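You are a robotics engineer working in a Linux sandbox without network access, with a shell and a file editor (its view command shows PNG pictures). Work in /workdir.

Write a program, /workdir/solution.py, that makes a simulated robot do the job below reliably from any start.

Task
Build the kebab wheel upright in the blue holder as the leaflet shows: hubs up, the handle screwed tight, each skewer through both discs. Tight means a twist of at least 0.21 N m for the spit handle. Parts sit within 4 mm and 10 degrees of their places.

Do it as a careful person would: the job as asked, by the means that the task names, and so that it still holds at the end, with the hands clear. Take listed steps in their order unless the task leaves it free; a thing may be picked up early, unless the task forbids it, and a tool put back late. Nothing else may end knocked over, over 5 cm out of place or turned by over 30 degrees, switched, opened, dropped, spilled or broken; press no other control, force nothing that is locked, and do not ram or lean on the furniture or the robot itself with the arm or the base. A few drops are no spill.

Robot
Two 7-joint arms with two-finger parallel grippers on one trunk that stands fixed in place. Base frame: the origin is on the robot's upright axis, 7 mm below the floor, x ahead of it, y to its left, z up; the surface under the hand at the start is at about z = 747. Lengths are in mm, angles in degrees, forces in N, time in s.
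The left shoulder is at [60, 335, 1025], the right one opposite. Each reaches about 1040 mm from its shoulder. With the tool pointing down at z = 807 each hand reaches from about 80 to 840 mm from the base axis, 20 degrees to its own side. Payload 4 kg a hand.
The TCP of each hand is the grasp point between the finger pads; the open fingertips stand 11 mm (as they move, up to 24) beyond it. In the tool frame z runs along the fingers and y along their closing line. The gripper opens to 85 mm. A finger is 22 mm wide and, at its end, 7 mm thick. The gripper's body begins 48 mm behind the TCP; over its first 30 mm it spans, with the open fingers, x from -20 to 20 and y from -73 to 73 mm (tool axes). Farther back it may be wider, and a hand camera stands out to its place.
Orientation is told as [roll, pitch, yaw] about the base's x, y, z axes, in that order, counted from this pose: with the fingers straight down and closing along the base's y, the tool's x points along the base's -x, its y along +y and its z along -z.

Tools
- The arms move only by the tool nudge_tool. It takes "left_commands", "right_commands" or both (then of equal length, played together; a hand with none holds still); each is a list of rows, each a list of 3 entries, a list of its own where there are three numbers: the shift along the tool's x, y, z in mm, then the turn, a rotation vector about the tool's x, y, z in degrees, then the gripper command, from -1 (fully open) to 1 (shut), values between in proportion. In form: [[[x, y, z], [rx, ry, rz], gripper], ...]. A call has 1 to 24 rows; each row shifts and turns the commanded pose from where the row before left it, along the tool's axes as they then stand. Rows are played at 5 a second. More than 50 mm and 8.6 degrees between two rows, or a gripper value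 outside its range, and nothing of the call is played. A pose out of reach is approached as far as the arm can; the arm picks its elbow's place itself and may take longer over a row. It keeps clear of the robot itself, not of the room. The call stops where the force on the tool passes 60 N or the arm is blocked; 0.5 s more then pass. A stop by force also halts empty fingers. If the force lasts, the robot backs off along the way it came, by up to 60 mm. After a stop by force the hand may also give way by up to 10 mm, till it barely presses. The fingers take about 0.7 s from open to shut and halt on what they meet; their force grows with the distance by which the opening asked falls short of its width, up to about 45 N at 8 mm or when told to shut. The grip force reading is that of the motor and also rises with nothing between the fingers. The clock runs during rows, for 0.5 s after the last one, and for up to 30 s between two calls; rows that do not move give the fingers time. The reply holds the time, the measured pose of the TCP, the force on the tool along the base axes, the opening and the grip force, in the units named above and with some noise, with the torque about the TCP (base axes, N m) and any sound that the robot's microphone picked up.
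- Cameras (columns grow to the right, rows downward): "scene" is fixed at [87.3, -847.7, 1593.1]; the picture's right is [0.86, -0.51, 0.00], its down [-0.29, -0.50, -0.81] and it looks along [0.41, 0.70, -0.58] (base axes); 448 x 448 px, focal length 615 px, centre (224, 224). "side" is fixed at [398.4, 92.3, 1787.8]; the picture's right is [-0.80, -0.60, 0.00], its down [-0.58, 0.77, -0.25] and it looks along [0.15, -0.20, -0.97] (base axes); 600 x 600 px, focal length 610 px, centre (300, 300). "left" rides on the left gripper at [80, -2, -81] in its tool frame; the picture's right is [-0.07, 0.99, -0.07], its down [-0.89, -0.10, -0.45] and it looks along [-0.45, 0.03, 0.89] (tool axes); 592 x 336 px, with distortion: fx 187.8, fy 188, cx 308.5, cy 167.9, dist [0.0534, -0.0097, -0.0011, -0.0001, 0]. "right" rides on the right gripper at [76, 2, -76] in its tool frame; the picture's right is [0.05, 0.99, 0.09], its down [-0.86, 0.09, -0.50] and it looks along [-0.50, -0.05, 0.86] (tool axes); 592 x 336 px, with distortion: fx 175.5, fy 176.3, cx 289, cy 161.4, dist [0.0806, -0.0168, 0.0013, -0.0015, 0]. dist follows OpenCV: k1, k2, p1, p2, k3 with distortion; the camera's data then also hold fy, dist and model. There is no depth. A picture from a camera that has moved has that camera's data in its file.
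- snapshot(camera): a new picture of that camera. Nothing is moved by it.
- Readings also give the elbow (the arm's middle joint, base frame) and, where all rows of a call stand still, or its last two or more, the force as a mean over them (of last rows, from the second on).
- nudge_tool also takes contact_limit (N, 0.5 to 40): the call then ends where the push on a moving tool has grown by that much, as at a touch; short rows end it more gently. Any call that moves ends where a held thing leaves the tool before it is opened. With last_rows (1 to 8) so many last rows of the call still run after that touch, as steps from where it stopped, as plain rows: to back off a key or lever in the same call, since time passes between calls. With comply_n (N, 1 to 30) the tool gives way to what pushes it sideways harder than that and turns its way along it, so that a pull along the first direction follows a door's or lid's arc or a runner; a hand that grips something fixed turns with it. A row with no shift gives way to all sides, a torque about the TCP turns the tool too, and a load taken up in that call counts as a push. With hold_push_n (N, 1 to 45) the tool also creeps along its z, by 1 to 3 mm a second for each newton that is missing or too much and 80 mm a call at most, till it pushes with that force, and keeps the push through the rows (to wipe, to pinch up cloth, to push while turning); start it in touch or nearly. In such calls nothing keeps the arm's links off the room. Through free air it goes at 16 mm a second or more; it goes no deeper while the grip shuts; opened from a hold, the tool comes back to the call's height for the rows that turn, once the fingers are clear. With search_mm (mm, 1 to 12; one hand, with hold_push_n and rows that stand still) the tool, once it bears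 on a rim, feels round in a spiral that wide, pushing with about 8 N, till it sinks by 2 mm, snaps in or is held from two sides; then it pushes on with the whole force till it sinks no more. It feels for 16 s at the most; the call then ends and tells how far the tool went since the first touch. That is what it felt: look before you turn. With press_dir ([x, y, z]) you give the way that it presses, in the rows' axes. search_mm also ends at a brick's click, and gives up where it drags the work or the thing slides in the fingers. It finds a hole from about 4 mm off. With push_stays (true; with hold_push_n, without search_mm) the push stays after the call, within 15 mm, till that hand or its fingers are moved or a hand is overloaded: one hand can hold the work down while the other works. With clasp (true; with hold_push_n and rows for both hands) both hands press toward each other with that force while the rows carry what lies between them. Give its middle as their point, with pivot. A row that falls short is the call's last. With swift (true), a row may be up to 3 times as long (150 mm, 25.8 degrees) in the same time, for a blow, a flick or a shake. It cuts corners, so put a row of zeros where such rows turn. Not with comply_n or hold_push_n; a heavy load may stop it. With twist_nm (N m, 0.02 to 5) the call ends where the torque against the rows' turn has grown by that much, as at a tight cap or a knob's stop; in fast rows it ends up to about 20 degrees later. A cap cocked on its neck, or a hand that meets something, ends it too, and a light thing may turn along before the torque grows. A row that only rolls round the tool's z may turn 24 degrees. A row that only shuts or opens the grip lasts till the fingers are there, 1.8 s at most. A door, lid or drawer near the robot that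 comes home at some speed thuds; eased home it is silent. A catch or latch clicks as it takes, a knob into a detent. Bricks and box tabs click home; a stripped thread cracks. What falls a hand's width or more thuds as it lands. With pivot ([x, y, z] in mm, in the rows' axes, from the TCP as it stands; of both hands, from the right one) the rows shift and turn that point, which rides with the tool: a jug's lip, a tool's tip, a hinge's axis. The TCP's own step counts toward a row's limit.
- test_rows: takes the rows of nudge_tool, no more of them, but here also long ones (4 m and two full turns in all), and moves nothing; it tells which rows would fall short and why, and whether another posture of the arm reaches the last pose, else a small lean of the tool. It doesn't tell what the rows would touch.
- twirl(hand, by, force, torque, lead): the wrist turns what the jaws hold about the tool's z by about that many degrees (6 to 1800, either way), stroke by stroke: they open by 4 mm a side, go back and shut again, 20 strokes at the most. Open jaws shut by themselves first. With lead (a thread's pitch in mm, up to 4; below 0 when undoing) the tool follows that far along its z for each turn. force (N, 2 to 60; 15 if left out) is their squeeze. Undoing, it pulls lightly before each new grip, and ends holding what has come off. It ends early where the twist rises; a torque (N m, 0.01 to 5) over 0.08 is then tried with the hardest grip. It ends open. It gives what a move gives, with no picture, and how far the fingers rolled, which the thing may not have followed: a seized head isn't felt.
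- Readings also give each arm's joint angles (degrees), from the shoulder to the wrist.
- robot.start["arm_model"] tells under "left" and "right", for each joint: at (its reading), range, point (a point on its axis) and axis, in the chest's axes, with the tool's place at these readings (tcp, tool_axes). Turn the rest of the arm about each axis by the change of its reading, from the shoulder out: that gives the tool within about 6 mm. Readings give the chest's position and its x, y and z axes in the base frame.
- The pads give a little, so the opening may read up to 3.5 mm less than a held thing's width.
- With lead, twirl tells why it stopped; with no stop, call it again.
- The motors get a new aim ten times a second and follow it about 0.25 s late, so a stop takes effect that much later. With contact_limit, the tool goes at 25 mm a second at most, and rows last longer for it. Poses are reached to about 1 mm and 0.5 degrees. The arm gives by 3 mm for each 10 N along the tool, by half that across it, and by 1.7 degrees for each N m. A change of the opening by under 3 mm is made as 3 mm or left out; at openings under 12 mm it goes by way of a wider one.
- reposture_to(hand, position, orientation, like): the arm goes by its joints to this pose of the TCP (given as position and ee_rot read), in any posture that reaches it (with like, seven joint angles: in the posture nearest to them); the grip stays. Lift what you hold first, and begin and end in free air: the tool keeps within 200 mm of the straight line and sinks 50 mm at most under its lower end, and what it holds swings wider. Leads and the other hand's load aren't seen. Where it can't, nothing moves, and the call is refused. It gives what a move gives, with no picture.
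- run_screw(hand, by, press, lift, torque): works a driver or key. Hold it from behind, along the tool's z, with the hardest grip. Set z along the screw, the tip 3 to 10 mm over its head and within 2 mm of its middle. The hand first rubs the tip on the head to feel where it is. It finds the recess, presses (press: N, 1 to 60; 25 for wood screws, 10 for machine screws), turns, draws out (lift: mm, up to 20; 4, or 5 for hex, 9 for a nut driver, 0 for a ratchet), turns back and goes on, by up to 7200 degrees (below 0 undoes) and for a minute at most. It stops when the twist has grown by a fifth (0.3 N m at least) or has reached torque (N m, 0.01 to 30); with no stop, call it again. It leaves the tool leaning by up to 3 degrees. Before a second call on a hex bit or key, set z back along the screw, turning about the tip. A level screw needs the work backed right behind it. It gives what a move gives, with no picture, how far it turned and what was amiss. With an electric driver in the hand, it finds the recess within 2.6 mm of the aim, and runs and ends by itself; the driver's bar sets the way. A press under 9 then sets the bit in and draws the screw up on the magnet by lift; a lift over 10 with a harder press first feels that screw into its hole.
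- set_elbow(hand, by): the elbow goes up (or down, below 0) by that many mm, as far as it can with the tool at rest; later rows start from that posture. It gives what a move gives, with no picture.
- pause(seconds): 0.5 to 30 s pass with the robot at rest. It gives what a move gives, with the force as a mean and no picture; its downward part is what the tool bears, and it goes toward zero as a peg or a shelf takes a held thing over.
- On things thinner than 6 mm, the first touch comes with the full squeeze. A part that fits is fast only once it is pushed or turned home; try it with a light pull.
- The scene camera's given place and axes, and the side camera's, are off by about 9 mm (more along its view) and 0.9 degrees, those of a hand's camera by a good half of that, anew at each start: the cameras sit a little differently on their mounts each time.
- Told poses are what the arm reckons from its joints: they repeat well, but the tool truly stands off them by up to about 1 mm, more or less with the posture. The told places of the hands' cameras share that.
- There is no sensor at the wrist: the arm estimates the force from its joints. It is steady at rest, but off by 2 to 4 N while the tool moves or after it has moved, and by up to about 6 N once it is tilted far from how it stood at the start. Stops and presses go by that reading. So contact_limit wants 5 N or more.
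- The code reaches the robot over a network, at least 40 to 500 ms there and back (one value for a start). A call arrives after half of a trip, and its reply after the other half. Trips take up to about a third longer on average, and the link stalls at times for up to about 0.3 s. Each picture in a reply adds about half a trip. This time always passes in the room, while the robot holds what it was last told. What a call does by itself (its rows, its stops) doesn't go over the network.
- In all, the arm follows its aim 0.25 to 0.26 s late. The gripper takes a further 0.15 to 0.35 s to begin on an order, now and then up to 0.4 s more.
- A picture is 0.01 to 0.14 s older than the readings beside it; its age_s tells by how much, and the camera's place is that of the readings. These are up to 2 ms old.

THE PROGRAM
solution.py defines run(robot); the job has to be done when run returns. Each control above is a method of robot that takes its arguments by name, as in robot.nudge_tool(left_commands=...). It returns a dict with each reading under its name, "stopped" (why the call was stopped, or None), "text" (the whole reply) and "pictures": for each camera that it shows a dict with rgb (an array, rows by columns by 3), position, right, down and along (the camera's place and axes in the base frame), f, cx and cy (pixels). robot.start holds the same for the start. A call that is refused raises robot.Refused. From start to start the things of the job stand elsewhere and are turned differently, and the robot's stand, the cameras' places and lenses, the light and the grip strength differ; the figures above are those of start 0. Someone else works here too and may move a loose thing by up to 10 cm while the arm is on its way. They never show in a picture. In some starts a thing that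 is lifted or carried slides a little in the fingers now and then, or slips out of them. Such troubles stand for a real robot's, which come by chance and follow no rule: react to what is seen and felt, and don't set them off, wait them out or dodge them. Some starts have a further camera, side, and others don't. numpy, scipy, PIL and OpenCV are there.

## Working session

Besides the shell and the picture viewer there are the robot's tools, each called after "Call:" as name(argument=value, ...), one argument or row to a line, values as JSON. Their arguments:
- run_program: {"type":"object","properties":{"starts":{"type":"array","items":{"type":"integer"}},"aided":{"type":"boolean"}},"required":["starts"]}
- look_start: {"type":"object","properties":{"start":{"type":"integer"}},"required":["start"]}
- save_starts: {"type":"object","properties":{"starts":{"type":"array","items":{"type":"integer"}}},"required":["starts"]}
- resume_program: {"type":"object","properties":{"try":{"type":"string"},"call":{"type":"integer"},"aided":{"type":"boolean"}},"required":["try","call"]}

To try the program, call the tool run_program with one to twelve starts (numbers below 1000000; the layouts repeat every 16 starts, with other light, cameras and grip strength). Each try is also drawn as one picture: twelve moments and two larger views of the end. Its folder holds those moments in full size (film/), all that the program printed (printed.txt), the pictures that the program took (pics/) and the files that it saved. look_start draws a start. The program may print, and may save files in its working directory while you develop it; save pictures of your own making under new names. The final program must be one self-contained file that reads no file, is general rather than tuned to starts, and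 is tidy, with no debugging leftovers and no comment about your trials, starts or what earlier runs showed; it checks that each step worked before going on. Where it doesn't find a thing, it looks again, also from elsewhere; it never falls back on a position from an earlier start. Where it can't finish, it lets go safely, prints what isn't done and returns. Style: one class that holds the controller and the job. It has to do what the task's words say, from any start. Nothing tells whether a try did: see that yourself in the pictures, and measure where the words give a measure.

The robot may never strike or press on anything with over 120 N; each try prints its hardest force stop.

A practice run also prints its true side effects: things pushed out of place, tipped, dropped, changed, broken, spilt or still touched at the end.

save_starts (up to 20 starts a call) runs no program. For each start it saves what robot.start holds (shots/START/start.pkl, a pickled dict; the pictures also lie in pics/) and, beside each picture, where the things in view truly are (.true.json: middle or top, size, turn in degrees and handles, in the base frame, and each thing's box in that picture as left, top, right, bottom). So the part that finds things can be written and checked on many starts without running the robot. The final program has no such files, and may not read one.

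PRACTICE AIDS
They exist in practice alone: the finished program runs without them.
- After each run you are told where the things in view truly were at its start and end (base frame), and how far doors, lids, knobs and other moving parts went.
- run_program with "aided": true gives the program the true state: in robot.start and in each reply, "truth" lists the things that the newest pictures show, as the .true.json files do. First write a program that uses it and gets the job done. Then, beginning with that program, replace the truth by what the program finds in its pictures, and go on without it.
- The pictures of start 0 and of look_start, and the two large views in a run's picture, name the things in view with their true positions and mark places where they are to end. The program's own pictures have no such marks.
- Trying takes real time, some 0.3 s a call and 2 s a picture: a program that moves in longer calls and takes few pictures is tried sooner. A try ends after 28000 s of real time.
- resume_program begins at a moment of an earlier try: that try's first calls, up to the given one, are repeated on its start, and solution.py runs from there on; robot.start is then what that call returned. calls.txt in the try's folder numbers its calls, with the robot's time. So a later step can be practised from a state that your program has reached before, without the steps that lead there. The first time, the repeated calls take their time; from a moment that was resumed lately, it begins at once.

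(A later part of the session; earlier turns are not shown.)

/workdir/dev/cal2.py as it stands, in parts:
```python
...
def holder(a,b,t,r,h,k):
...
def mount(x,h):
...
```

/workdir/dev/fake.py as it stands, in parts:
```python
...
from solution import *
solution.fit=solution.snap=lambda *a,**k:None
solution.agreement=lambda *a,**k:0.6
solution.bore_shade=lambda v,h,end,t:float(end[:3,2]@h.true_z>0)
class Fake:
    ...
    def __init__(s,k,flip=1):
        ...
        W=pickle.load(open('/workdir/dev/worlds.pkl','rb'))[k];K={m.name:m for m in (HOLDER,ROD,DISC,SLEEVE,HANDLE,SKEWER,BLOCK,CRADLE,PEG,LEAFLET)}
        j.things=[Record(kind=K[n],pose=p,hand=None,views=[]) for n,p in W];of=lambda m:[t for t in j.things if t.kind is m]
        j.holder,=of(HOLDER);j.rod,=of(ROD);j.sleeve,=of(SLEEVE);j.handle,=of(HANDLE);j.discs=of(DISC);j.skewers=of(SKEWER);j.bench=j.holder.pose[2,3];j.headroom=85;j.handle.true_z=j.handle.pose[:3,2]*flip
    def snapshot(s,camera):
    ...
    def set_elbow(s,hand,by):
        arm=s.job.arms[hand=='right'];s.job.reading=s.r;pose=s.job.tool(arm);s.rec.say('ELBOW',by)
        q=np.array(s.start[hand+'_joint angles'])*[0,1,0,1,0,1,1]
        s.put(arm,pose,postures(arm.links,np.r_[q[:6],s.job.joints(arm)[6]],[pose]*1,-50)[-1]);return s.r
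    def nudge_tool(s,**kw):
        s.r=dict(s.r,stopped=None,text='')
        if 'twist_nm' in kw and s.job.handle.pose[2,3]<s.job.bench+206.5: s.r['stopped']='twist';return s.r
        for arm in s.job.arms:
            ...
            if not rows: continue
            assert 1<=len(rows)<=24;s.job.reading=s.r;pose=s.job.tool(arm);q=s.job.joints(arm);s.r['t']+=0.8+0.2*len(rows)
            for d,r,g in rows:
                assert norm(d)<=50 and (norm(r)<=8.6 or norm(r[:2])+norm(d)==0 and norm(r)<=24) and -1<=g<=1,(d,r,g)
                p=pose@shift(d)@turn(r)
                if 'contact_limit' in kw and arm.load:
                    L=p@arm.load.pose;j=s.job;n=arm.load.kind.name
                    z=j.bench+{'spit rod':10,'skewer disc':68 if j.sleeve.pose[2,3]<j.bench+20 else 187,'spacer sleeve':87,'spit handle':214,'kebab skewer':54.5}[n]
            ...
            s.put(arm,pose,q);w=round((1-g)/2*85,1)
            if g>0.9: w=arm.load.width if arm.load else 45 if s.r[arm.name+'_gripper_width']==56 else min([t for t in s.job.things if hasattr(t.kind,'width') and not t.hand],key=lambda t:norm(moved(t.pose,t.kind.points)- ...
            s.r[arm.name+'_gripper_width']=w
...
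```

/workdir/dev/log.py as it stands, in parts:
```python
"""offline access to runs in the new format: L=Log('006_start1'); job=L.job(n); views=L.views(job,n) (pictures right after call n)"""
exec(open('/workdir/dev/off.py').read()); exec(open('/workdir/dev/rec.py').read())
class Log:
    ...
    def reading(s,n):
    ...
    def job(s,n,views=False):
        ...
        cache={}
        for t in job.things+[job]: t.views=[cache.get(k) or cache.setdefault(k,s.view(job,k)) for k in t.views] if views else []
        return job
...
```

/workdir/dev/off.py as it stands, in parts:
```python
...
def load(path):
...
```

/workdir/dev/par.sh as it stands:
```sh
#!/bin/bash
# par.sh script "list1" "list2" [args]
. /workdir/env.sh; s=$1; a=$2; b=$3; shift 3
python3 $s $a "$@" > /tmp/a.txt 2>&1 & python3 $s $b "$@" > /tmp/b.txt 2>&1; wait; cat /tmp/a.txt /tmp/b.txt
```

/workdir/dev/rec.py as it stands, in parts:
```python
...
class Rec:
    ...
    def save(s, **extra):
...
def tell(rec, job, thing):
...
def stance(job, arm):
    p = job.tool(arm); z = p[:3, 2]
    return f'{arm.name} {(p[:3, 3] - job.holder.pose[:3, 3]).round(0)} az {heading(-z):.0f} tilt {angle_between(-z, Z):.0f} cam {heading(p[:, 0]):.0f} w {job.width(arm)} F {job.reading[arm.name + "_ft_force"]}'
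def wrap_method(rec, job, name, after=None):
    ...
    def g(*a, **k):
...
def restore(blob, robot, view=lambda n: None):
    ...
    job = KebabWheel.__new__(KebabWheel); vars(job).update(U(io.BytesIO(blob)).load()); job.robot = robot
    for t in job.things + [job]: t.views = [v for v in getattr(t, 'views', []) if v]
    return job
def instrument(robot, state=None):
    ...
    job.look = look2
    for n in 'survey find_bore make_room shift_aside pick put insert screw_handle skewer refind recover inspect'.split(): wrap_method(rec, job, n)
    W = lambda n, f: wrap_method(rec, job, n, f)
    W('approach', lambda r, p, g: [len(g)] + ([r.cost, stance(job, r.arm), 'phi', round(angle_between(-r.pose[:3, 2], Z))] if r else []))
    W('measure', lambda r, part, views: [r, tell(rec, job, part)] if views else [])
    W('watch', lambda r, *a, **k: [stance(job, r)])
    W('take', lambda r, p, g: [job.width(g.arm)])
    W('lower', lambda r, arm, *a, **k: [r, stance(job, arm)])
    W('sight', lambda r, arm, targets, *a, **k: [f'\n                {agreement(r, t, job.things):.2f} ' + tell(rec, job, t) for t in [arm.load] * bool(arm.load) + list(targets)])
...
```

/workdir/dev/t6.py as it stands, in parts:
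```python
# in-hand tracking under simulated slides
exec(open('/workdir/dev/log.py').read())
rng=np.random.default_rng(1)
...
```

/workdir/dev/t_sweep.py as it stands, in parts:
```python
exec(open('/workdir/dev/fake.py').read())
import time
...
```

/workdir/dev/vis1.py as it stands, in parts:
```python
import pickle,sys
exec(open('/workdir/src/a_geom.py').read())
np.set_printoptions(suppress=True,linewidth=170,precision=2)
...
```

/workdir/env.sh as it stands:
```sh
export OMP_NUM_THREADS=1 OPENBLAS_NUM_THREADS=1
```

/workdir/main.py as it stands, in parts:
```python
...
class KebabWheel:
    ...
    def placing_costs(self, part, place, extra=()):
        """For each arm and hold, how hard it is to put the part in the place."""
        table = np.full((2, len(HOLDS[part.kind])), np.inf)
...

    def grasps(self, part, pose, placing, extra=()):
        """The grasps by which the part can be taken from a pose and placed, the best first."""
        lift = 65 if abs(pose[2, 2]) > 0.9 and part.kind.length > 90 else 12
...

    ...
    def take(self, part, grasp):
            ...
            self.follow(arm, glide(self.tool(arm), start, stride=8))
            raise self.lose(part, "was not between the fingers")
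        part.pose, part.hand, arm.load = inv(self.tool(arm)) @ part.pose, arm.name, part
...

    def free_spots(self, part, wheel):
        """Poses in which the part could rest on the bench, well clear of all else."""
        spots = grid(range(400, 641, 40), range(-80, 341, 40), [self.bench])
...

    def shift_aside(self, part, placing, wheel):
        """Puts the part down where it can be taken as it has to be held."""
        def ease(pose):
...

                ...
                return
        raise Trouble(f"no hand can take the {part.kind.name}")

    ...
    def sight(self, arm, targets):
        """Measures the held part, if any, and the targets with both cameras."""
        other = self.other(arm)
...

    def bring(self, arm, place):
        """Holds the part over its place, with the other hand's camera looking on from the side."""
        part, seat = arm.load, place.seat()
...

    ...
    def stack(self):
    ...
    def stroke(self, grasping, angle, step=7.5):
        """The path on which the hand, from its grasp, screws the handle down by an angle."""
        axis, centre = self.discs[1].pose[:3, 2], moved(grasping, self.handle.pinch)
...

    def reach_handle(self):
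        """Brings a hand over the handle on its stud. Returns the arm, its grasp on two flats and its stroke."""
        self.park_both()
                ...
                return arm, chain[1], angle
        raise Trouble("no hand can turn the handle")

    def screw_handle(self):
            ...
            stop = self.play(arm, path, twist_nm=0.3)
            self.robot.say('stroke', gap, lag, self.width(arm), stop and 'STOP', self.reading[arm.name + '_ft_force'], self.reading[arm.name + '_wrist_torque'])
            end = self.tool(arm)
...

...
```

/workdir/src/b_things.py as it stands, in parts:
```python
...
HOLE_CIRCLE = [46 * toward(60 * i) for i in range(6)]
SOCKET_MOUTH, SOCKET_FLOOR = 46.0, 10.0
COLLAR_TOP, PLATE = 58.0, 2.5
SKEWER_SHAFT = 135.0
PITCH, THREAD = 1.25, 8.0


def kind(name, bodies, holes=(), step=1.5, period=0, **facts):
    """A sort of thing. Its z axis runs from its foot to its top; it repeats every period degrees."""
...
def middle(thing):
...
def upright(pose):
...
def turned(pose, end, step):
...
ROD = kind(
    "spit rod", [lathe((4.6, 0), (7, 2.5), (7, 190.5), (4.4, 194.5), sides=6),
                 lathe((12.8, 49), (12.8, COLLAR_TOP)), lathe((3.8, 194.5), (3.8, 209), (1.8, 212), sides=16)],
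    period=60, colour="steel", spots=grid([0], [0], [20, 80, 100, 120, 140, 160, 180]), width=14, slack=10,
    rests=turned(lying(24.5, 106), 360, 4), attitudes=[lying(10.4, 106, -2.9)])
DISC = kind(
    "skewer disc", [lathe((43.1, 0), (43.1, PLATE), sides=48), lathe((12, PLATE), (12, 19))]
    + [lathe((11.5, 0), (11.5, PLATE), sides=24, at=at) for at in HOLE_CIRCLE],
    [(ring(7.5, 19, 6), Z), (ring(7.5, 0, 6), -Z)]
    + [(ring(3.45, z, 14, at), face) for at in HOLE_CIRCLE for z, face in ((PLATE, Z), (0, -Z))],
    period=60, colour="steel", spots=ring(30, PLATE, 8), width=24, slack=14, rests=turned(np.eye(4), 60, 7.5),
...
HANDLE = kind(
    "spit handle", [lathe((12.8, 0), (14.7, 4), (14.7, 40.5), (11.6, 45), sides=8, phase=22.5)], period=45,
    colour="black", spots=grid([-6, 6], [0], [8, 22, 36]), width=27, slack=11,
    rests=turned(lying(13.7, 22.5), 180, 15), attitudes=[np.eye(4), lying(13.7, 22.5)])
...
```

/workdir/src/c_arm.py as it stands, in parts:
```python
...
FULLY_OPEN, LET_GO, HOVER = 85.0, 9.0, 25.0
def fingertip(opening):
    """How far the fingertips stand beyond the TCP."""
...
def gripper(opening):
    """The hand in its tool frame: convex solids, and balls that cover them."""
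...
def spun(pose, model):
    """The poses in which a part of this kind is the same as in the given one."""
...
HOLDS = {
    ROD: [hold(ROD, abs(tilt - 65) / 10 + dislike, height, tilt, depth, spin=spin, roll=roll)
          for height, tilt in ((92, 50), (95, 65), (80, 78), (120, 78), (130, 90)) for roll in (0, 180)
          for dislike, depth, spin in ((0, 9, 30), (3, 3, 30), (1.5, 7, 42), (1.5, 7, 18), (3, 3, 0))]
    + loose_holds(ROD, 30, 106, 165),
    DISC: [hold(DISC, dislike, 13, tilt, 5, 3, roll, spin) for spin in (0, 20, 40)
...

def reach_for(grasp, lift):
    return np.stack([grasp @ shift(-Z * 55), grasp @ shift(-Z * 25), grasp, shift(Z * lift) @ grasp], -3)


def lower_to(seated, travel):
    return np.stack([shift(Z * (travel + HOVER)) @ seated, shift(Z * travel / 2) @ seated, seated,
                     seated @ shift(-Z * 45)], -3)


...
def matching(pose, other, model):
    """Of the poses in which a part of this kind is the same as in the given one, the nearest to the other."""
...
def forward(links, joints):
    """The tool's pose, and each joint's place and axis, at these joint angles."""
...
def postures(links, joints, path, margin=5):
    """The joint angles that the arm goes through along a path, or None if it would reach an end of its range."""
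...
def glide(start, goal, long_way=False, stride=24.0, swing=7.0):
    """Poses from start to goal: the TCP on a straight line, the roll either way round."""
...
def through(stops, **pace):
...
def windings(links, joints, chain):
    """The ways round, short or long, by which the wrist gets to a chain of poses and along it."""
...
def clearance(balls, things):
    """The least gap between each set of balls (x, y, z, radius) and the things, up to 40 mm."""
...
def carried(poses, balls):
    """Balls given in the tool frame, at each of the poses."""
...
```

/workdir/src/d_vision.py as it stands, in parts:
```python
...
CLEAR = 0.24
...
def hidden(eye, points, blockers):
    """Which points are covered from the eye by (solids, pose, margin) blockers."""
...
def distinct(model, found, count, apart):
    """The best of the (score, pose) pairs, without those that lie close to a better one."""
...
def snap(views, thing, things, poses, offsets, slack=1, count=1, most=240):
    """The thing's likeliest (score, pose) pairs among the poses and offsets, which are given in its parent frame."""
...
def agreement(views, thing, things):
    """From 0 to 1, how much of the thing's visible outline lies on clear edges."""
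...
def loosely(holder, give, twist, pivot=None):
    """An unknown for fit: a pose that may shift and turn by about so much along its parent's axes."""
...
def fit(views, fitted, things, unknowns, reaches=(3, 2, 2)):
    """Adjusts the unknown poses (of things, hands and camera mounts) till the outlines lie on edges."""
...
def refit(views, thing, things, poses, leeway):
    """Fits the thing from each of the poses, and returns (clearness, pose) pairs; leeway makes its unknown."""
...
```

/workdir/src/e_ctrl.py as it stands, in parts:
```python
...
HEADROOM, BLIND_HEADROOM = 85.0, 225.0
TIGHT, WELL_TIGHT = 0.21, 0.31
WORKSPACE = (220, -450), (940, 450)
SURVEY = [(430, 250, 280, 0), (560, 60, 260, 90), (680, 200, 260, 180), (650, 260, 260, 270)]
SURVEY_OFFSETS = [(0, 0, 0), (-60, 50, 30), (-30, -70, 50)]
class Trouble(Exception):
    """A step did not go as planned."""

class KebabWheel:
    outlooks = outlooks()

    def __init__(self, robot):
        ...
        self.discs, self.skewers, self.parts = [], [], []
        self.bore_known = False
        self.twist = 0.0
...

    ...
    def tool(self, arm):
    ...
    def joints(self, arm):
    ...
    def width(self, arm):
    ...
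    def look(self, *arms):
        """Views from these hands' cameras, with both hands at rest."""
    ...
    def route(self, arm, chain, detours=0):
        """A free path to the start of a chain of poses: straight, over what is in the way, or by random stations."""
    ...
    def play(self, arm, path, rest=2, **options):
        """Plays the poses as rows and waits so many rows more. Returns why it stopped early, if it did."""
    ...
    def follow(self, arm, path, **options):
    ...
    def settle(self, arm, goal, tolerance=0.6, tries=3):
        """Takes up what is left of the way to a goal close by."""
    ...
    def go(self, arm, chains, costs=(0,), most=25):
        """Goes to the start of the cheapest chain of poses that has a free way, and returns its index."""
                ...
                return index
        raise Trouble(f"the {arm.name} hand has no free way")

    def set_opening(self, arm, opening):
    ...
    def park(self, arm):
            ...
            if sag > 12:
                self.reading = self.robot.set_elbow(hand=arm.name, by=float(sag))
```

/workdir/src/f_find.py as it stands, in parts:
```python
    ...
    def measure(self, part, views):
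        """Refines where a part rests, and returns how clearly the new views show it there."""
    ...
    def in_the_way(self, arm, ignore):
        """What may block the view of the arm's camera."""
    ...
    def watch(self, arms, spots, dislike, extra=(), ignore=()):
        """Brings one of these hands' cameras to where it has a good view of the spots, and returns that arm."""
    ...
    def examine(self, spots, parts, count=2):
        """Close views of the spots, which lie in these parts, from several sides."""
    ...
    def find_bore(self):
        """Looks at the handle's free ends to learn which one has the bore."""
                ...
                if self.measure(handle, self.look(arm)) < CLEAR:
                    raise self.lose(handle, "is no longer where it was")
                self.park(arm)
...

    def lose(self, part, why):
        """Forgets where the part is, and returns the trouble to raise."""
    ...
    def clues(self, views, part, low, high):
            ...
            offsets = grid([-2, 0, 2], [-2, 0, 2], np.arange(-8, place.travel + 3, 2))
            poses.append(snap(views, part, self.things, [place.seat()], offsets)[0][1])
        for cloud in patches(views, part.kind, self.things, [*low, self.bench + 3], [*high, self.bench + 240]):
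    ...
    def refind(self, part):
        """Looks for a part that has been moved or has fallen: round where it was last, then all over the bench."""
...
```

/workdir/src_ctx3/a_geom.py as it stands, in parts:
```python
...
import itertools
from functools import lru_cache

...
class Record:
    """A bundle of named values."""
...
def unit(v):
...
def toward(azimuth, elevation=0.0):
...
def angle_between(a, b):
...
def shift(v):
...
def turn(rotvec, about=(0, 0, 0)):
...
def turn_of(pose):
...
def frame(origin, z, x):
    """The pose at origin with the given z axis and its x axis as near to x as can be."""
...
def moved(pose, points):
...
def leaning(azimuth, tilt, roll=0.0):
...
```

```bash
cd /workdir && cat > src/g_hand.py <<'EOF'

    # ------------------------------------------------------------ following parts by sight

    def leeway(self, thing):
        """How far a thing may be off since it was last seen, as an unknown for fit."""
        if thing.hand:
            return loosely(thing, [3, 0.7, 3], [2, 4, 2], thing.pinch)
        if thing is self.holder:
            return loosely(thing, 0.7, 0)
        if thing is self.rod:
            return loosely(thing, [0.7, 0.7, 1], 1, moved(thing.pose, Z * 20))
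        return loosely(thing, [2, 2, 1], [1, 1, 5 if thing.kind is DISC else 0.3], middle(thing))

    def track(self, views, thing):
        """Follows a thing that may have slid in the fingers, rolled or swung. Returns whether it has."""
        steps, before = np.arange(-27, 28, 1.5), thing.pose
        (stayed, _), = refit(views, thing, self.things, [before], self.leeway)
        found = [(max(stayed + 0.04, 0.3), before)]
        if thing.hand or stayed < 0.42:
            axis, pivot = (Y, thing.pinch) if thing.hand else (Z, middle(thing))
            offsets = grid(*([0] if along else steps for along in axis))
            rivals = snap(views, thing, self.things, [turn(axis * swing, pivot) @ before for swing in steps], offsets,
                          count=5)
            found += refit(views, thing, self.things, [pose for _, pose in rivals], self.leeway)
        (_, thing.pose), = distinct(thing.kind, found, 1, 0)
        return thing.pose is not before

    def sight(self, arm, targets):
        """Measures the held part, if any, and the targets with both cameras."""
        other = self.other(arm)
        views, fitted = self.look(arm, other), targets + [arm.load] * bool(arm.load)
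        for thing in fitted:
            if thing.hand or thing.kind in (DISC, HANDLE) or not upright(thing.pose):
                self.track(views, thing)
        unknowns = [*map(self.leeway, fitted), loosely(views[0].stances[other.name], 0.5, 0.03)]
        fit(views, fitted, self.things, unknowns, (4, 3, 2, 2))
        return views

    # ------------------------------------------------------------ picking up

    def placing_costs(self, part, place):
        """For each arm and hold, how hard it is to put the part in the place."""
        table = np.full((2, len(HOLDS[part.kind])), np.inf)
        for (row, arm), (column, way) in itertools.product(enumerate(self.arms), enumerate(HOLDS[part.kind])):
            dislike = way.dislike if place.targets else min(way.dislike, 5)
            if np.isfinite(dislike):
                chains = lower_to(seat_of(place) @ way.poses, place.travel)
                costs = self.costs(arm, chains, way.width + LET_GO, ignore=[part])
                table[row, column] = dislike + next((costs[i] for i in np.argsort(costs)[:6] if np.isfinite(costs[i])
                                                     and windings(arm.links, self.joints(arm), chains[i])), np.inf)
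        return table

    def threaded(self, part, pose):
        """How far the part, in a pose, has to be drawn along its axis to come free of what it stands in."""
        if not upright(pose) or pose[2, 3] + part.kind.length < self.bench + 70:
            return 0
        lifts = np.arange(0, 250, 5)
        balls = carried([pose @ shift(Z * lift) for lift in lifts], part.kind.balls)
        return lifts[np.argmax(clearance(balls, [thing for thing in self.things if thing is not part]) > 6)]

    def grasps(self, part, pose, placing, extra=()):
        """The grasps by which the part can be taken from a pose and placed, the best first."""
        origin, options = anywhere(pose, self.threaded(part, pose)), []
        for row, column in np.argwhere(np.isfinite(placing)):
            arm, way = self.arms[row], HOLDS[part.kind][column]
            costs = self.costs(arm, reach_for(origin, way.poses), way.width + part.kind.slack,
                               ignore=[part], extra=extra) + placing[row, column]
            options += [Record(cost=cost, arm=arm, pose=grasp, width=way.width, origin=origin)
                        for cost, grasp in zip(costs, way.poses) if np.isfinite(cost)]
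        return sorted(options, key=lambda option: option.cost)

    def hardship(self, *how):
        return min([grasp.cost for grasp in self.grasps(*how)], default=np.inf)

    def approach(self, part, placing):
        """Brings a hand in front of the part for the best grasp that has a free way, and returns that grasp."""
        for grasp in self.grasps(part, part.pose, placing)[:30]:
            arm = grasp.arm
            arm.opening = grasp.width + part.kind.slack
            path = self.route(arm, reach_for(grasp.origin, grasp.pose))
            if path:
                self.set_opening(arm, arm.opening)
                self.follow(arm, path)
                return grasp
            arm.opening = FULLY_OPEN
        return None

    def take(self, part, grasp, place):
        """Looks at the part once more, grips it and lifts it clear, to go to a place."""
        arm, views = grasp.arm, self.look(grasp.arm)
        if not grasp.origin.travel and self.track(views, part):
            part.views = []
        if self.measure(part, views) < CLEAR or not sits(part, grasp.origin, 6):
            raise self.lose(part, "is no longer where it was")
        part.haunts = [anywhere(part.pose, grasp.origin.travel), place]
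        start, near, grasping, lifted = reach_for(part.haunts[0], grasp.pose)
        self.follow(arm, through([self.tool(arm), start, near @ shift(-Z * 10)], stride=10), rest=0)
        self.play(arm, glide(self.tool(arm), grasping, stride=5), contact_limit=10)
        if norm(self.tool(arm)[:3, 3] - grasping[:3, 3]) < 4:
            self.set_opening(arm, 0)
        if abs(self.width(arm) - grasp.width) > 4:
            self.set_opening(arm, grasp.width + part.kind.slack)
            self.follow(arm, glide(self.tool(arm), start, stride=8))
            raise self.lose(part, "was not between the fingers")
        part.pose, part.hand, arm.load = inv(self.tool(arm)) @ part.pose, arm.name, part
        part.width, part.pinch = grasp.width, Z * (fingertip(grasp.width) - 7)
        part.pose = shift(-Y * moved(part.pose @ grasp.pose, part.pinch)[1]) @ part.pose
        self.follow(arm, glide(self.tool(arm), lifted, stride=8), contact_limit=18)
        if not grasp.origin.travel:
            ways = [Z, -lifted[:3, 2]] + [toward(azimuth, 15) for azimuth in range(0, 360, 45)]
            exits = np.array([[shift(way * length) @ lifted for length in (10, 20, 30, 40)] for way in ways])
            costs = self.costs(arm, exits)
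            if np.isfinite(costs.min()):
                self.follow(arm, list(exits[np.argmin(costs - 2 * np.dot(ways, Z))]))

    def free_spots(self, part):
        """Poses in which the part could rest on the bench, well clear of all else."""
        rests = [pose for rest in part.kind.attitudes for pose in turned(rest, 1 if upright(rest) else 360, 45)]
        spots = grid(range(360, 641, 40), range(-60, 341, 40), [self.bench])
        others, poses = [thing for thing in self.things + self.future_wheel() if thing is not part], []
        for rest in rests:
            balls = carried([shift(spot) @ rest for spot in spots], part.kind.balls[::4] + [0, 0, 0, 55])
            costs = norm(spots - middle(part), axis=1) + abs(spots[:, 0] - 500) - 8 * clearance(balls, others)
            poses += [shift(spot) @ rest for spot in spots[np.argsort(costs)[:3]]]
        return poses

    def shift_aside(self, part, placing):
        """Puts the part down where it can be taken as it has to be held."""
        wheel = self.future_wheel()
        for pose in sorted(self.free_spots(part), key=lambda pose: self.hardship(part, pose, placing, wheel))[:15]:
            grasp = self.approach(part, self.placing_costs(part, anywhere(pose)))
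            if grasp:
                self.take(part, grasp, anywhere(pose))
                self.put(grasp.arm, anywhere(pose))
                return
        raise Trouble(f"no hand can take the {part.kind.name}")

    def install(self, part, place):
        """Takes the part in a hold that suits the place, if need be after moving it, and puts it there."""
        for _ in range(3):
            placing = self.placing_costs(part, place)
            if np.isinf(placing).all():
                break
            grasp = self.approach(part, placing)
            if grasp:
                self.take(part, grasp, place)
                self.put(grasp.arm, place)
                return
            self.shift_aside(part, placing)
            self.park_both()
        raise Trouble(f"no hand can bring the {part.kind.name} to its place")

    # ------------------------------------------------------------ putting in place

    def unload(self, arm):
        part = arm.load
        part.pose, part.hand, part.views, arm.load = self.tool(arm) @ part.pose, None, [], None
        return part

    def let_go(self, arm):
        self.set_opening(arm, self.unload(arm).width + LET_GO)
        with suppress(Trouble):
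            self.follow(arm, glide(self.tool(arm), self.tool(arm) @ shift(-Z * 45), stride=9))

    def bring(self, arm, place):
        """Holds the part over its place, with the other hand's camera looking on from the side."""
        part, seat = arm.load, seat_of(place)
        spots = seat[:3, 3] + np.outer([20, place.travel + 2, place.travel + 12, place.travel + 45], Z)
        chains = lower_to(spun(seat, part.kind) @ inv(part.pose), place.travel)
        eyes, blockers = (chains[:, 0] @ arm.mount.pose)[:, :3, 3], self.in_the_way(arm, place.targets)
        costs = self.costs(arm, chains, part.width + LET_GO, need=-2, above=-2)
        index = self.go(arm, chains, costs + [hidden(eye, spots[1:], blockers).sum() for eye in eyes])
        own = unit((eyes[index] - seat[:3, 3])[:2])
        self.watch([self.other(arm)], spots,
                   lambda rays: 10 * (unit(rays[:, :2]) @ own) ** 2 + ((rays[:, 2] - 0.45) / 0.2) ** 2,
                   [Record(kind=gripper(round(part.width + LET_GO)), pose=pose) for pose in chains[index]], [self.rod])

    def over(self, arm, place):
        """The held part's nearest pose on its seat, the way up from there, and how far up that way the part is."""
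        held = self.tool(arm) @ arm.load.pose
        seat = matching(seat_of(place), held, arm.load.kind)
        up = seat[:3, 2] if place.travel else Z
        return seat, up, (held - seat)[:3, 3] @ up

    def line_up(self, arm, place, dither):
        """Brings the held part by sight to just above where it enters its place."""
        part, level = arm.load, place.travel + 7
        for attempt in range(5):
            self.sight(arm, place.targets)
            seat, up, height = self.over(arm, place)
            aligned = seat @ dither @ inv(part.pose)
            error = inv(self.tool(arm) @ part.pose) @ shift(up * height) @ seat @ dither
            if abs(height - level) < 4 and norm(error[:3, 3]) < 1.2 + attempt / 4 and norm(turn_of(error)[:2]) < 2:
                break
            self.settle(arm, shift(up * max(height, level)) @ aligned, 1.2, 1)
            self.play(arm, glide(self.tool(arm), shift(up * level) @ aligned, stride=6), contact_limit=9)
        self.settle(arm, shift(up * (level - 3)) @ aligned)

    def lower(self, arm, place, push):
        """Lowers the held part till it meets so much force, and returns how far it then is from its seat."""
        _, up, height = self.over(arm, place)
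        levels = [height]
        while levels[-1] > -6:
            levels.append(levels[-1] - (7 if 12 < levels[-1] < place.travel - 8 else 2.5))
        touched = self.play(arm, [shift(up * (level - height)) @ self.tool(arm) for level in levels[1:]],
                            contact_limit=push)
        if not touched or abs(self.over(arm, place)[2]) > SEATED:
            self.sight(arm, place.targets)
        return self.over(arm, place)[2]

    def insert(self, arm, place):
        """Lowers the held part onto its seat; where it catches, it is drawn back and offered a little differently."""
        for attempt, spin in enumerate((0, 0, 6, -6, 14, -14, 24, -24)):
            aside = np.r_[self.chance.normal(0, 1, 2), 0] * (attempt > 1)
            self.line_up(arm, place, shift(aside) @ turn(Z * spin * bool(arm.load.kind in (ROD, DISC))))
            for push in 9, 12, 15:
                height = self.lower(arm, place, push + attempt)
                if height < SEATED + 2 * (not place.travel):
                    return
                if height > place.travel - 4:
                    break
            above = shift(self.over(arm, place)[1] * max(place.travel + 7 - height, 7)) @ self.tool(arm)
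            self.follow(arm, glide(self.tool(arm), above, stride=6), contact_limit=25)
        raise Trouble(f"the {arm.load.kind.name} doesn't go into its place")

    def put(self, arm, place):
        """Puts the held part in the place, lets go, and checks that it stays."""
        part = arm.load
        self.bring(arm, place)
        self.insert(arm, place)
        self.let_go(arm)
        part.pose = matching(seat_of(place), part.pose, part.kind)
        part.views = self.sight(arm, [*place.targets, part])
        if agreement(part.views, part, self.things) < 0.2 or place.targets and not sits(part, place):
            raise self.lose(part, "is not seen in its place")
        part.place = place if place.targets else None
EOF
cat > src/h_job.py <<'EOF'

    # ------------------------------------------------------------ screwing the handle

    def stroke(self, grasping, angle, step=7.5):
        """The path on which the hand, from its grasp, screws the handle down by an angle."""
        axis, centre = self.discs[1].pose[:3, 2], moved(grasping, SCREW_PINCH)
        return [shift(-axis * PITCH * part / 360) @ turn(-axis * part, centre) @ grasping
                for part in np.arange(0, angle + 1, step)]

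    def reach_handle(self):
        """Brings a hand over the handle on its stud. Returns the arm, its grasp on two flats and its stroke."""
        handle, options = self.handle, []
        standing = frame(seat_of(handle.place)[:3, 3], self.discs[1].pose[:3, 2], handle.pose[:3, 0])
        for arm, tilt, angle in itertools.product(self.arms, range(-30, 41, 10), (180, 135, 90, 45)):
            grasps = spun(standing, HANDLE) @ shift(Z * 27) @ leaning(0, tilt) @ shift(-SCREW_PINCH)
            chains = np.array([[shift(Z * 45) @ grasp, *self.stroke(grasp, angle + 15, 15)] for grasp in grasps])
            costs = self.costs(arm, chains, SCREW_OPENING, ignore=[handle, self.rod])
            options += [(cost + abs(tilt) / 5 + 500 / angle, arm, chain, angle) for cost, chain in zip(costs, chains)]
        for cost, arm, chain, angle in sorted(options, key=lambda option: option[0]):
            path = np.isfinite(cost) and self.route(arm, chain)
            if path:
                self.set_opening(arm, SCREW_OPENING)
                self.follow(arm, path)
                self.watch([self.other(arm)], moved(standing, grid([0], [0], [-25, 0, 25])),
                           lambda rays: ((rays[:, 2] - 0.3) / 0.15) ** 2,
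                           [Record(kind=gripper(FULLY_OPEN), pose=pose) for pose in chain], self.things)
                return arm, chain[1], angle
        raise Trouble("no hand can turn the handle")

    def grip_handle(self, arm, grasp):
        """Grips the handle where it is seen, and returns the gap that is left under it."""
        handle, disc = self.handle, self.discs[1]
        self.sight(arm, [disc, handle])
        gap = np.clip((inv(disc.pose) @ handle.pose)[2, 3] - DISC.length, 0, THREAD)
        handle.pose = frame(moved(disc.pose, Z * (DISC.length + gap)), disc.pose[:3, 2], handle.pose[:3, 0])
        grasping = shift(moved(handle.pose, Z * 27) - moved(grasp, SCREW_PINCH)) @ grasp
        self.settle(arm, grasping, 0.8, 2)
        self.set_opening(arm, 0)
        if abs(self.width(arm) - HANDLE.width) > 5:
            self.set_opening(arm, SCREW_OPENING)
            raise self.lose(handle, "is not on its stud")
        return gap

    def torque(self, arm):
        """The torque that the hand feels against screwing the handle down."""
        force, torque = (np.array(self.reading[arm.name + key]) for key in ("_ft_force", "_wrist_torque"))
        return (torque - np.cross(self.tool(arm)[:3, :3] @ SCREW_PINCH, force)) @ self.discs[1].pose[:3, 2]

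    def tighten(self, arm, path, idle):
        """Turns step by step till the twist is well over tight, and returns the greatest steady twist."""
        felt, twist = [], 0.0
        for pose in path[1:]:
            self.follow(arm, glide(self.tool(arm), pose))
            felt.append(self.torque(arm) - idle)
            twist = max(twist, sum(felt[-4:]) / 4)
            if twist > WELL_TIGHT:
                break
        return twist

    def screw_handle(self):
        """Runs the handle down its thread stroke by stroke, then tightens it."""
        arm, grasp, angle = self.reach_handle()
        idle, twists, snug = [0.0], [], False
        for turned_so_far in range(0, 12 * 360, angle):
            gap = self.grip_handle(arm, grasp)
            path = self.stroke(self.tool(arm), angle)
            if snug:
                twists.append(self.tighten(arm, self.stroke(path[0], min(angle, 90), 3), np.mean(idle)))
            elif self.play(arm, path, twist_nm=0.3) or turned_so_far > 360 * THREAD / PITCH:
                snug = gap < 3
            elif gap > 1.5:
                idle.append(self.torque(arm))
            end = self.tool(arm)
            self.handle.pose = end @ inv(path[0]) @ self.handle.pose
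            self.set_opening(arm, SCREW_OPENING)
            self.twist = twists[-1] if twists else 0.0
            if self.twist > (WELL_TIGHT if len(twists) < 3 else TIGHT) or len(twists) == 8:
                self.handle.place = atop(self.discs[1], DISC.length, 0)
                break
            back = path[norm(turn_of(path @ inv(end)), axis=1).argmin()::-1]
            self.follow(arm, through([self.tool(arm), *back], swing=8.4))
        self.follow(arm, glide(self.tool(arm), self.tool(arm) @ shift(-Z * 45), stride=9))
        if not twists:
            raise Trouble("the handle doesn't screw down")

    # ------------------------------------------------------------ the job

    def future_wheel(self):
        return [Record(kind=model, pose=self.holder.pose @ shift(Z * (SOCKET_FLOOR + height)))
                for model, height in ((ROD, 0), (DISC, COLLAR_TOP), (DISC, SLEEVE_TOP))]

    def fit_rod(self):
        """Stands the rod in the holder, having moved aside what could not be taken once the wheel stands."""
        wheel = self.future_wheel()
        for part, height in (self.handle, SLEEVE_TOP + DISC.length + THREAD), (self.discs[1], SLEEVE_TOP):
            placing = self.placing_costs(part, atop(wheel[0], height, ROD.length - height))
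            if self.hardship(part, part.pose, placing, wheel) > 15 + 2 * self.setbacks and self.setbacks < 4:
                self.shift_aside(part, placing)
                self.park_both()
        self.install(self.rod, atop(self.holder, SOCKET_FLOOR, SOCKET_MOUTH - SOCKET_FLOOR))

    def fit_skewer(self):
        """Threads a fallen skewer where it goes best, or else one into the hardest of the free holes."""
        loose = [skewer for skewer in self.skewers if not skewer.place]
        taken = [skewer.place.hole for skewer in self.skewers if skewer.place]
        holes = [Record(base=self.discs[1], hole=hole, travel=SKEWER_SHAFT, targets=self.discs)
                 for hole in range(6) if hole not in taken]
        tables = {hole: self.placing_costs(loose[0], hole) for hole in holes}
        skewer = next((skewer for skewer in loose if not upright(skewer.pose)), None)
        if skewer:
            hole = min(holes, key=lambda hole: (self.hardship(skewer, skewer.pose, tables[hole]),
                                                np.isinf(tables[hole]).sum()))
        else:
            hole = max(holes, key=lambda hole: tables[hole].min())
            skewer = min(loose, key=lambda skewer: self.hardship(skewer, skewer.pose, tables[hole]))
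        self.install(skewer, hole)

    def inspect(self):
        """Looks the finished wheel over from three sides."""
        views = self.examine(moved(self.holder.pose, lathe((46, 70), (46, 240), sides=6)), self.parts, 3)
        for part in self.parts[1:]:
            part.pose = matching(seat_of(part.place), part.pose, part.kind)
            if part.kind is DISC:
                self.track(views, part)
            fit(views, [part], self.things, [self.leeway(part)], (4, 3, 2, 2))
            if agreement(views, part, self.things) < 0.15 or not sits(part, part.place):
                if part in self.skewers:
                    raise self.lose(part, "is not seen in its place")
                raise Trouble(f"the {part.kind.name} is not seen in its place")
        self.inspected = True

    def to_do(self):
        """The steps that are left, in the leaflet's order, by name."""
        if not self.parts:
            return {"find the parts and build the wheel": self.survey}
        steps = {} if self.rod.place else {"stand the rod in the holder": self.fit_rod}
        for name, part, height in (("lower disc", self.discs[0], COLLAR_TOP),
                                   ("sleeve", self.sleeve, COLLAR_TOP + DISC.length),
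                                   ("upper disc", self.discs[1], SLEEVE_TOP)):
            if not part.place:
                steps[f"put on the {name}"] = partial(self.install, part, atop(self.rod, height, ROD.length - height))
        if not self.handle.place:
            stud = atop(self.discs[1], DISC.length + THREAD, THREAD)
            steps["put on the handle"] = partial(self.install, self.handle, stud)
        if not self.handle.place or self.handle.place.travel:
            steps["screw the handle tight"] = self.screw_handle
        loose = sum(not skewer.place for skewer in self.skewers)
        if loose:
            steps[f"thread {loose} of the skewers"] = self.fit_skewer
        if not self.inspected:
            steps["check the wheel"] = self.inspect
        return steps

    def get_ready(self):
        """Gets both hands empty and out of the way, and finds again what has been lost."""
        for arm in self.arms:
            if arm.load:
                self.park(self.other(arm))
                self.put(arm, arm.load.haunts[self.setbacks % 2])
        self.park_both()
        for part in self.parts:
            if part not in self.things:
                self.refind(part)
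        if self.parts:
            self.headroom = HEADROOM
            if not self.bore_known:
                self.find_bore()

    def stand_back(self):
        """Lowers what is still held till it rests, lets go, and takes the hands away."""
        for arm in self.arms:
            if arm.load:
                drop = self.bench - self.tool(arm)[2, 3]
                with suppress(Trouble):
                    self.play(arm, glide(self.tool(arm), shift(Z * drop) @ self.tool(arm), stride=5), contact_limit=7)
            if arm.load:
                self.let_go(arm)
        for arm in self.arms * 2:
            with suppress(Trouble):
                self.park(arm)

    def build(self):
        for _ in range(MOST_STEPS):
            if not self.to_do() or self.setbacks == MOST_SETBACKS:
                break
            try:
                self.get_ready()
                next(iter(self.to_do().values()))()
                self.setbacks = 0
            except (Trouble, self.robot.Refused) as trouble:
                print(f"Setback: {trouble}")
                self.setbacks += 1
        self.stand_back()
        left = [*self.to_do()] + ["make sure that the handle is tight"] * (self.twist < TIGHT)
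        print("Not done: " + "; ".join(left) if left else f"The wheel is built; its handle took {self.twist:.2f} N m.")
EOF
python3 - <<'EOF'
def sub(p,a,b):
    p='/workdir/src/'+p;s=open(p).read();assert s.count(a)==1,(p,a,s.count(a));open(p,'w').write(s.replace(a,b))
sub('a_geom.py','from functools import lru_cache','from contextlib import suppress\nfrom functools import lru_cache, partial')
sub('b_things.py','COLLAR_TOP, PLATE = 58.0, 2.5','COLLAR_TOP, SLEEVE_TOP, PLATE = 58.0, 177.0, 2.5')
sub('b_things.py','PITCH, THREAD = 1.25, 8.0\n','PITCH, THREAD = 1.25, 8.0\nSEATED = 4.0\n')
open('/workdir/src/b_things.py','a').write('''

def atop(base, height, travel):
    """A place in the wheel, on the axis of another thing; the part slides so far down to it."""
    return Record(base=base, hole=None, height=height, travel=travel, targets=[base])


def anywhere(pose, travel=0):
    """A place that is no part of the wheel."""
    return Record(base=Record(pose=pose), hole=None, height=0, travel=travel, targets=[])


def seat_of(place):
    """The pose of a part in its place. A skewer's runs through a hole in each of its two targets."""
    if place.hole is None:
        return place.base.pose @ shift(Z * place.height)
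    top = moved(place.base.pose, HOLE_CIRCLE[place.hole] + Z * PLATE)
    below = min(moved(place.targets[0].pose, HOLE_CIRCLE), key=lambda hole: norm(hole - top))
    return frame(top, top - below, X) @ shift(-Z * SKEWER_SHAFT)


def sits(part, place, tolerance=SEATED):
    seated = Record(kind=part.kind, pose=seat_of(place))
    return norm(middle(part) - middle(seated)) < tolerance and angle_between(part.pose[:3, 2], seated.pose[:3, 2]) < 5
''')
sub('c_arm.py','''def reach_for(grasp, lift):
    return np.stack([grasp @ shift(-Z * 55), grasp @ shift(-Z * 25), grasp, shift(Z * lift) @ grasp], -3)
''','''def reach_for(origin, grasp):
    """The tool's poses on its way to a grasp on a part in a place, and with the part out of there."""
    seat = seat_of(origin)
    grasp, lift = seat @ grasp, seat[:3, 2] * origin.travel + Z * 12
    return np.stack([grasp @ shift(-Z * 55), grasp @ shift(-Z * 25), grasp, shift(lift) @ grasp], -3)
''')
sub('c_arm.py','''def lower_to(seated, travel):
''','''def lower_to(seated, travel):
    """The tool's poses on its way down to where its part is seated, and back."""
''')
sub('c_arm.py','''

def reach_for(''','''
SCREW_PINCH, SCREW_OPENING = Z * (fingertip(HANDLE.width) - 12), HANDLE.width + HANDLE.slack


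def reach_for(''')
sub('e_ctrl.py','''class KebabWheel:''','''class NoWay(Trouble):
    """No free way was found; nothing has moved."""


class KebabWheel:''')
sub('e_ctrl.py','raise Trouble(f"the {arm.name} hand has no free way")','raise NoWay(f"the {arm.name} hand has no free way")')
sub('e_ctrl.py','self.bore_known = False','self.bore_known = self.inspected = False')
sub('e_ctrl.py','TIGHT, WELL_TIGHT = 0.21, 0.31\n','TIGHT, WELL_TIGHT = 0.21, 0.31\nMOST_STEPS, MOST_SETBACKS = 50, 9\n')
sub('e_ctrl.py','''by=float(sag))
''','''by=float(sag))
        if arm.opening < FULLY_OPEN:
            self.set_opening(arm, FULLY_OPEN)

    def park_both(self):
        for arm in sorted(self.arms, key=lambda arm: -self.tool(arm)[2, 3]):
            with suppress(NoWay):
                self.park(arm)
        for arm in self.arms:
            self.park(arm)
''')
sub('f_find.py','[place.seat()]','[seat_of(place)]')
p='/workdir/dev/rec.py';s=open(p).read()
s=s.replace("'survey find_bore make_room shift_aside pick put insert screw_handle skewer refind recover inspect'","'survey find_bore fit_rod shift_aside install put insert screw_handle fit_skewer refind confirm inspect stand_back'")
s=s.replace("lambda r, p, g: [len(g)] + (","lambda r, p, g: (").replace("lambda r, p, g: [job.width(g.arm)]","lambda r, p, g, pl: [job.width(g.arm), job.reading[g.arm.name + '_grip_force']]")
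s=s.replace("    W('lower',","""    W('grip_handle', lambda r, arm, g: [r, job.width(arm), job.reading[arm.name + '_grip_force']])
    W('torque', lambda r, arm: [r, job.width(arm)])
    W('tighten', lambda r, arm, path, idle: [r, idle])
    def weighed(r, views, part, poses): return [f'\\n                {c:.2f} ' + tell(rec, job, Record(kind=part.kind, pose=p, hand=None)) for c, p in r]
    W('weigh', weighed)
    W('lower',""")
s=s.replace("for t in job.things + [job]: t.views","for t in {*job.things, *getattr(job, 'parts', []), job}: t.views")
open(p,'w').write(s)
p='/workdir/dev/log.py';s=open(p).read()
s=s.replace("for t in job.things+[job]:","for t in {*job.things,*getattr(job,'parts',[]),job}:");open(p,'w').write(s)
p='/workdir/dev/fake.py';s=open(p).read()
s=s.replace("solution.fit=solution.snap=lambda *a,**k:None","solution.fit=lambda *a,**k:None\nsolution.snap=lambda *a,**k:[]\nsolution.tint=lambda *a,**k:0.7")
s=s.replace("lambda v,h,end,t:float(end[:3,2]@h.true_z>0)","lambda v,h,t:float(h.pose[:3,2]@h.true_z>0)").replace("hand=None,views=[])","hand=None,views=[],place=None,haunts=[])")
s=s.replace("j.discs=of(DISC);","j.discs=sorted(of(DISC),key=lambda d:norm(middle(d)-middle(j.holder)));").replace("j.headroom=85;","j.parts=[j.rod,j.discs[0],j.sleeve,j.discs[1],j.handle,*j.skewers];")
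a=s.index("        q=np.array(s.start[hand+");b=s.index("    def nudge_tool")
s=s[:a]+'''        q=s.job.joints(arm)
        for _ in range(60):
            p,pts,ax=forward(arm.links,q);n=np.linalg.svd(np.vstack([np.cross(ax,p[:3,3]-pts).T/500,ax.T]))[2][-1]
            c=[postures(arm.links,q+2*g*n,[pose],0) for g in (1,-1)];q=max([q]+[x[0] for x in c if x],key=lambda q:forward(arm.links,q)[1][3,2])
        s.put(arm,pose,q);return s.r
'''+s[b:]
s=s.replace("s.r['stopped']='twist';return s.r","s.r['stopped']='twist';s.r['left_wrist_torque']=s.r['right_wrist_torque']=[0,0,.4];return s.r")
open(p,'w').write(s)
EOF
cat > dev/tf.py <<'EOF'
exec(open('/workdir/dev/fake.py').read())
import time
for k in map(int,sys.argv[1].split(',')):
    f=Fake(k%100,1-2*(k//100));job=f.job;t=time.time()
    try:
        job.build()
        print(k,round(time.time()-t),'sim',round(f.r['t']),'aside',sum('> shift_aside' in l for l in f.rec.lines),'elbow',sum('ELBOW' in l for l in f.rec.lines),'strokes',sum('grip_handle' in l for l in f.rec.lines))
    except Exception: print(k,traceback.format_exc()[-700:])
    open(f'/tmp/f{k}.txt','w').write('\n'.join(l for l in f.rec.lines if 'sight' not in l and 'insert' not in l))
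EOF
cat > dev/h_full.py <<'EOF'
def run(robot):
    rec, job = instrument(robot)
    try: job.build()
    except Exception: print(traceback.format_exc()[-600:])
    finally: rec.save()
EOF
./build.sh dev/h_full.py; time dev/par.sh dev/tf.py 2 6
```

```text
Setback: the spit handle is not on its stud
2 ~~^^
  File "/workdir/solution.py", line 1686, in get_ready
    self.refind(part)
    ~~~~~~~~~~~^^^^^^
  File "/workdir/solution.py", line 1771, in g
    try: r = f(*a, **k)
             ~^^^^^^^^^
  File "/workdir/solution.py", line 1282, in refind
    if any(self.confirm(part, pose) for pose in self.clues(views, part, last - reach, last + reach)):
                                                ~~~~~~~~~~^^^^^^^^^^^^^^^^^^^^^^^^^^^^^^^^^^^^^^^^^
  File "/workdir/solution.py", line 1253, in clues
    poses.append(snap(views, part, self.things, [seat_of(place)], offsets)[0][1])
                 ~~~~~~~~~~~~~~~~~~~~~~~~~~~~~~~~~~~~~~~~~~~~~~~~~~~~~~~~~^^^
IndexError: list index out of range

Setback: the left hand has no free way
Setback: the spit handle is not on its stud
6 ~~^^
  File "/workdir/solution.py", line 1686, in get_ready
    self.refind(part)
    ~~~~~~~~~~~^^^^^^
  File "/workdir/solution.py", line 1771, in g
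    try: r = f(*a, **k)
             ~^^^^^^^^^
  File "/workdir/solution.py", line 1282, in refind
    if any(self.confirm(part, pose) for pose in self.clues(views, part, last - reach, last + reach)):
                                                ~~~~~~~~~~^^^^^^^^^^^^^^^^^^^^^^^^^^^^^^^^^^^^^^^^^
  File "/workdir/solution.py", line 1253, in clues
    poses.append(snap(views, part, self.things, [seat_of(place)], offsets)[0][1])
                 ~~~~~~~~~~~~~~~~~~~~~~~~~~~~~~~~~~~~~~~~~~~~~~~~~~~~~~~~~^^^
IndexError: list index out of range

real	0m42.423s
user	1m3.257s
sys	0m0.578s
```

```bash
cd /workdir && python3 - <<'EOF'
p='/workdir/dev/fake.py';s=open(p).read()
s=s.replace("if hasattr(t.kind,'width') and not t.hand]","if hasattr(t.kind,'width') and not t.hand and (not t.place or t is s.job.handle)]")
open(p,'w').write(s)
EOF
time dev/par.sh dev/tf.py 2,0,3,4 6,1,5,7; grep -B6 -A3 TROUBLE /tmp/f6.txt | cut -c1-200 | head -30
```

```text
2 Traceback (most recent call last):
  File "/workdir/dev/tf.py", line 6, in <module>
    job.build()
    ~~~~~~~~~^^
  File "/workdir/solution.py", line 1717, in build
    left = [*self.to_do()] + ["make sure that the handle is tight"] * (self.twist < TIGHT)
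                             ~~~~~~~~~~~~~~~~~~~~~~~~~~~~~~~~~~~~~~~^~~~~~~~~~~~~~~~~~~~~~
TypeError: can't multiply sequence by non-int of type 'numpy.bool'

0 Traceback (most recent call last):
  File "/workdir/dev/tf.py", line 6, in <module>
    job.build()
    ~~~~~~~~~^^
  File "/workdir/solution.py", line 1717, in build
    left = [*self.to_do()] + ["make sure that the handle is tight"] * (self.twist < TIGHT)
                             ~~~~~~~~~~~~~~~~~~~~~~~~~~~~~~~~~~~~~~~^~~~~~~~~~~~~~~~~~~~~~
TypeError: can't multiply sequence by non-int of type 'numpy.bool'

Setback: no hand can turn the handle
Setback: no hand can turn the handle
Setback: no hand can turn the handle
Setback: no hand can turn the handle
Setback: no hand can turn the handle
Setback: no hand can turn the handle
Setback: no hand can turn the handle
Setback: no hand can turn the handle
Setback: no hand can turn the handle
Not done: screw the handle tight; thread 6 of the skewers; check the wheel; make sure that the handle is tight
3 60 sim 361 aside 1 elbow 2 strokes 0
4 Traceback (most recent call last):
  File "/workdir/dev/tf.py", line 6, in <module>
    job.build()
    ~~~~~~~~~^^
  File "/workdir/solution.py", line 1717, in build
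    left = [*self.to_do()] + ["make sure that the handle is tight"] * (self.twist < TIGHT)
                             ~~~~~~~~~~~~~~~~~~~~~~~~~~~~~~~~~~~~~~~^~~~~~~~~~~~~~~~~~~~~~
TypeError: can't multiply sequence by non-int of type 'numpy.bool'

Setback: the left hand has no free way
6 Traceback (most recent call last):
  File "/workdir/dev/tf.py", line 6, in <module>
    job.build()
    ~~~~~~~~~^^
  File "/workdir/solution.py", line 1717, in build
    left = [*self.to_do()] + ["make sure that the handle is tight"] * (self.twist < TIGHT)
                             ~~~~~~~~~~~~~~~~~~~~~~~~~~~~~~~~~~~~~~~^~~~~~~~~~~~~~~~~~~~~~
TypeError: can't multiply sequence by non-int of type 'numpy.bool'

1 Traceback (most recent call last):
  File "/workdir/dev/tf.py", line 6, in <module>
    job.build()
    ~~~~~~~~~^^
  File "/workdir/solution.py", line 1717, in build
    left = [*self.to_do()] + ["make sure that the handle is tight"] * (self.twist < TIGHT)
                             ~~~~~~~~~~~~~~~~~~~~~~~~~~~~~~~~~~~~~~~^~~~~~~~~~~~~~~~~~~~~~
TypeError: can't multiply sequence by non-int of type 'numpy.bool'

5 Traceback (most recent call last):
  File "/workdir/dev/tf.py", line 6, in <module>
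    job.build()
    ~~~~~~~~~^^
  File "/workdir/solution.py", line 1717, in build
    left = [*self.to_do()] + ["make sure that the handle is tight"] * (self.twist < TIGHT)
                             ~~~~~~~~~~~~~~~~~~~~~~~~~~~~~~~~~~~~~~~^~~~~~~~~~~~~~~~~~~~~~
TypeError: can't multiply sequence by non-int of type 'numpy.bool'

7 Traceback (most recent call last):
  File "/workdir/dev/tf.py", line 6, in <module>
    job.build()
    ~~~~~~~~~^^
  File "/workdir/solution.py", line 1717, in build
    left = [*self.to_do()] + ["make sure that the handle is tight"] * (self.twist < TIGHT)
                             ~~~~~~~~~~~~~~~~~~~~~~~~~~~~~~~~~~~~~~~^~~~~~~~~~~~~~~~~~~~~~
TypeError: can't multiply sequence by non-int of type 'numpy.bool'

  32    87     lower 0.0 left [-189.  117.   31.] az 45 tilt 60 cam -135 w 27.0 F [0.0, 0.0, 0.0]
  39   100  > install spit rod
  41   106   approach 7.51 right [ 131. -135.   88.] az -94 tilt 25 cam 86 w 24.0 F [0.0, 0.0, 0.0] phi 65
  42   106   measure 0.6 rod [ 132.8 -116.1   23.9] tilt 90.0 yaw -29.9
  47   115   take 14.0 0.1
  47   115   > put
  48   120    TROUBLE in watch the left hand has no free way
  48   120    TROUBLE in put the left hand has no free way
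  48   120   TROUBLE in install the left hand has no free way
  48   120  TROUBLE in fit_rod the left hand has no free way
  48   120 > put
  51   135  watch left [ 71. 165. 159.] az 85 tilt 46 cam 176 w 85.0 F [0.0, 0.0, 0.0]
  58   142   lower 0.0 right [-14.   1. 112.] az 176 tilt 65 cam 176 w 14.0 F [0.0, 0.0, 0.0]
real	5m10.353s
user	9m26.732s
sys	0m2.054s
```

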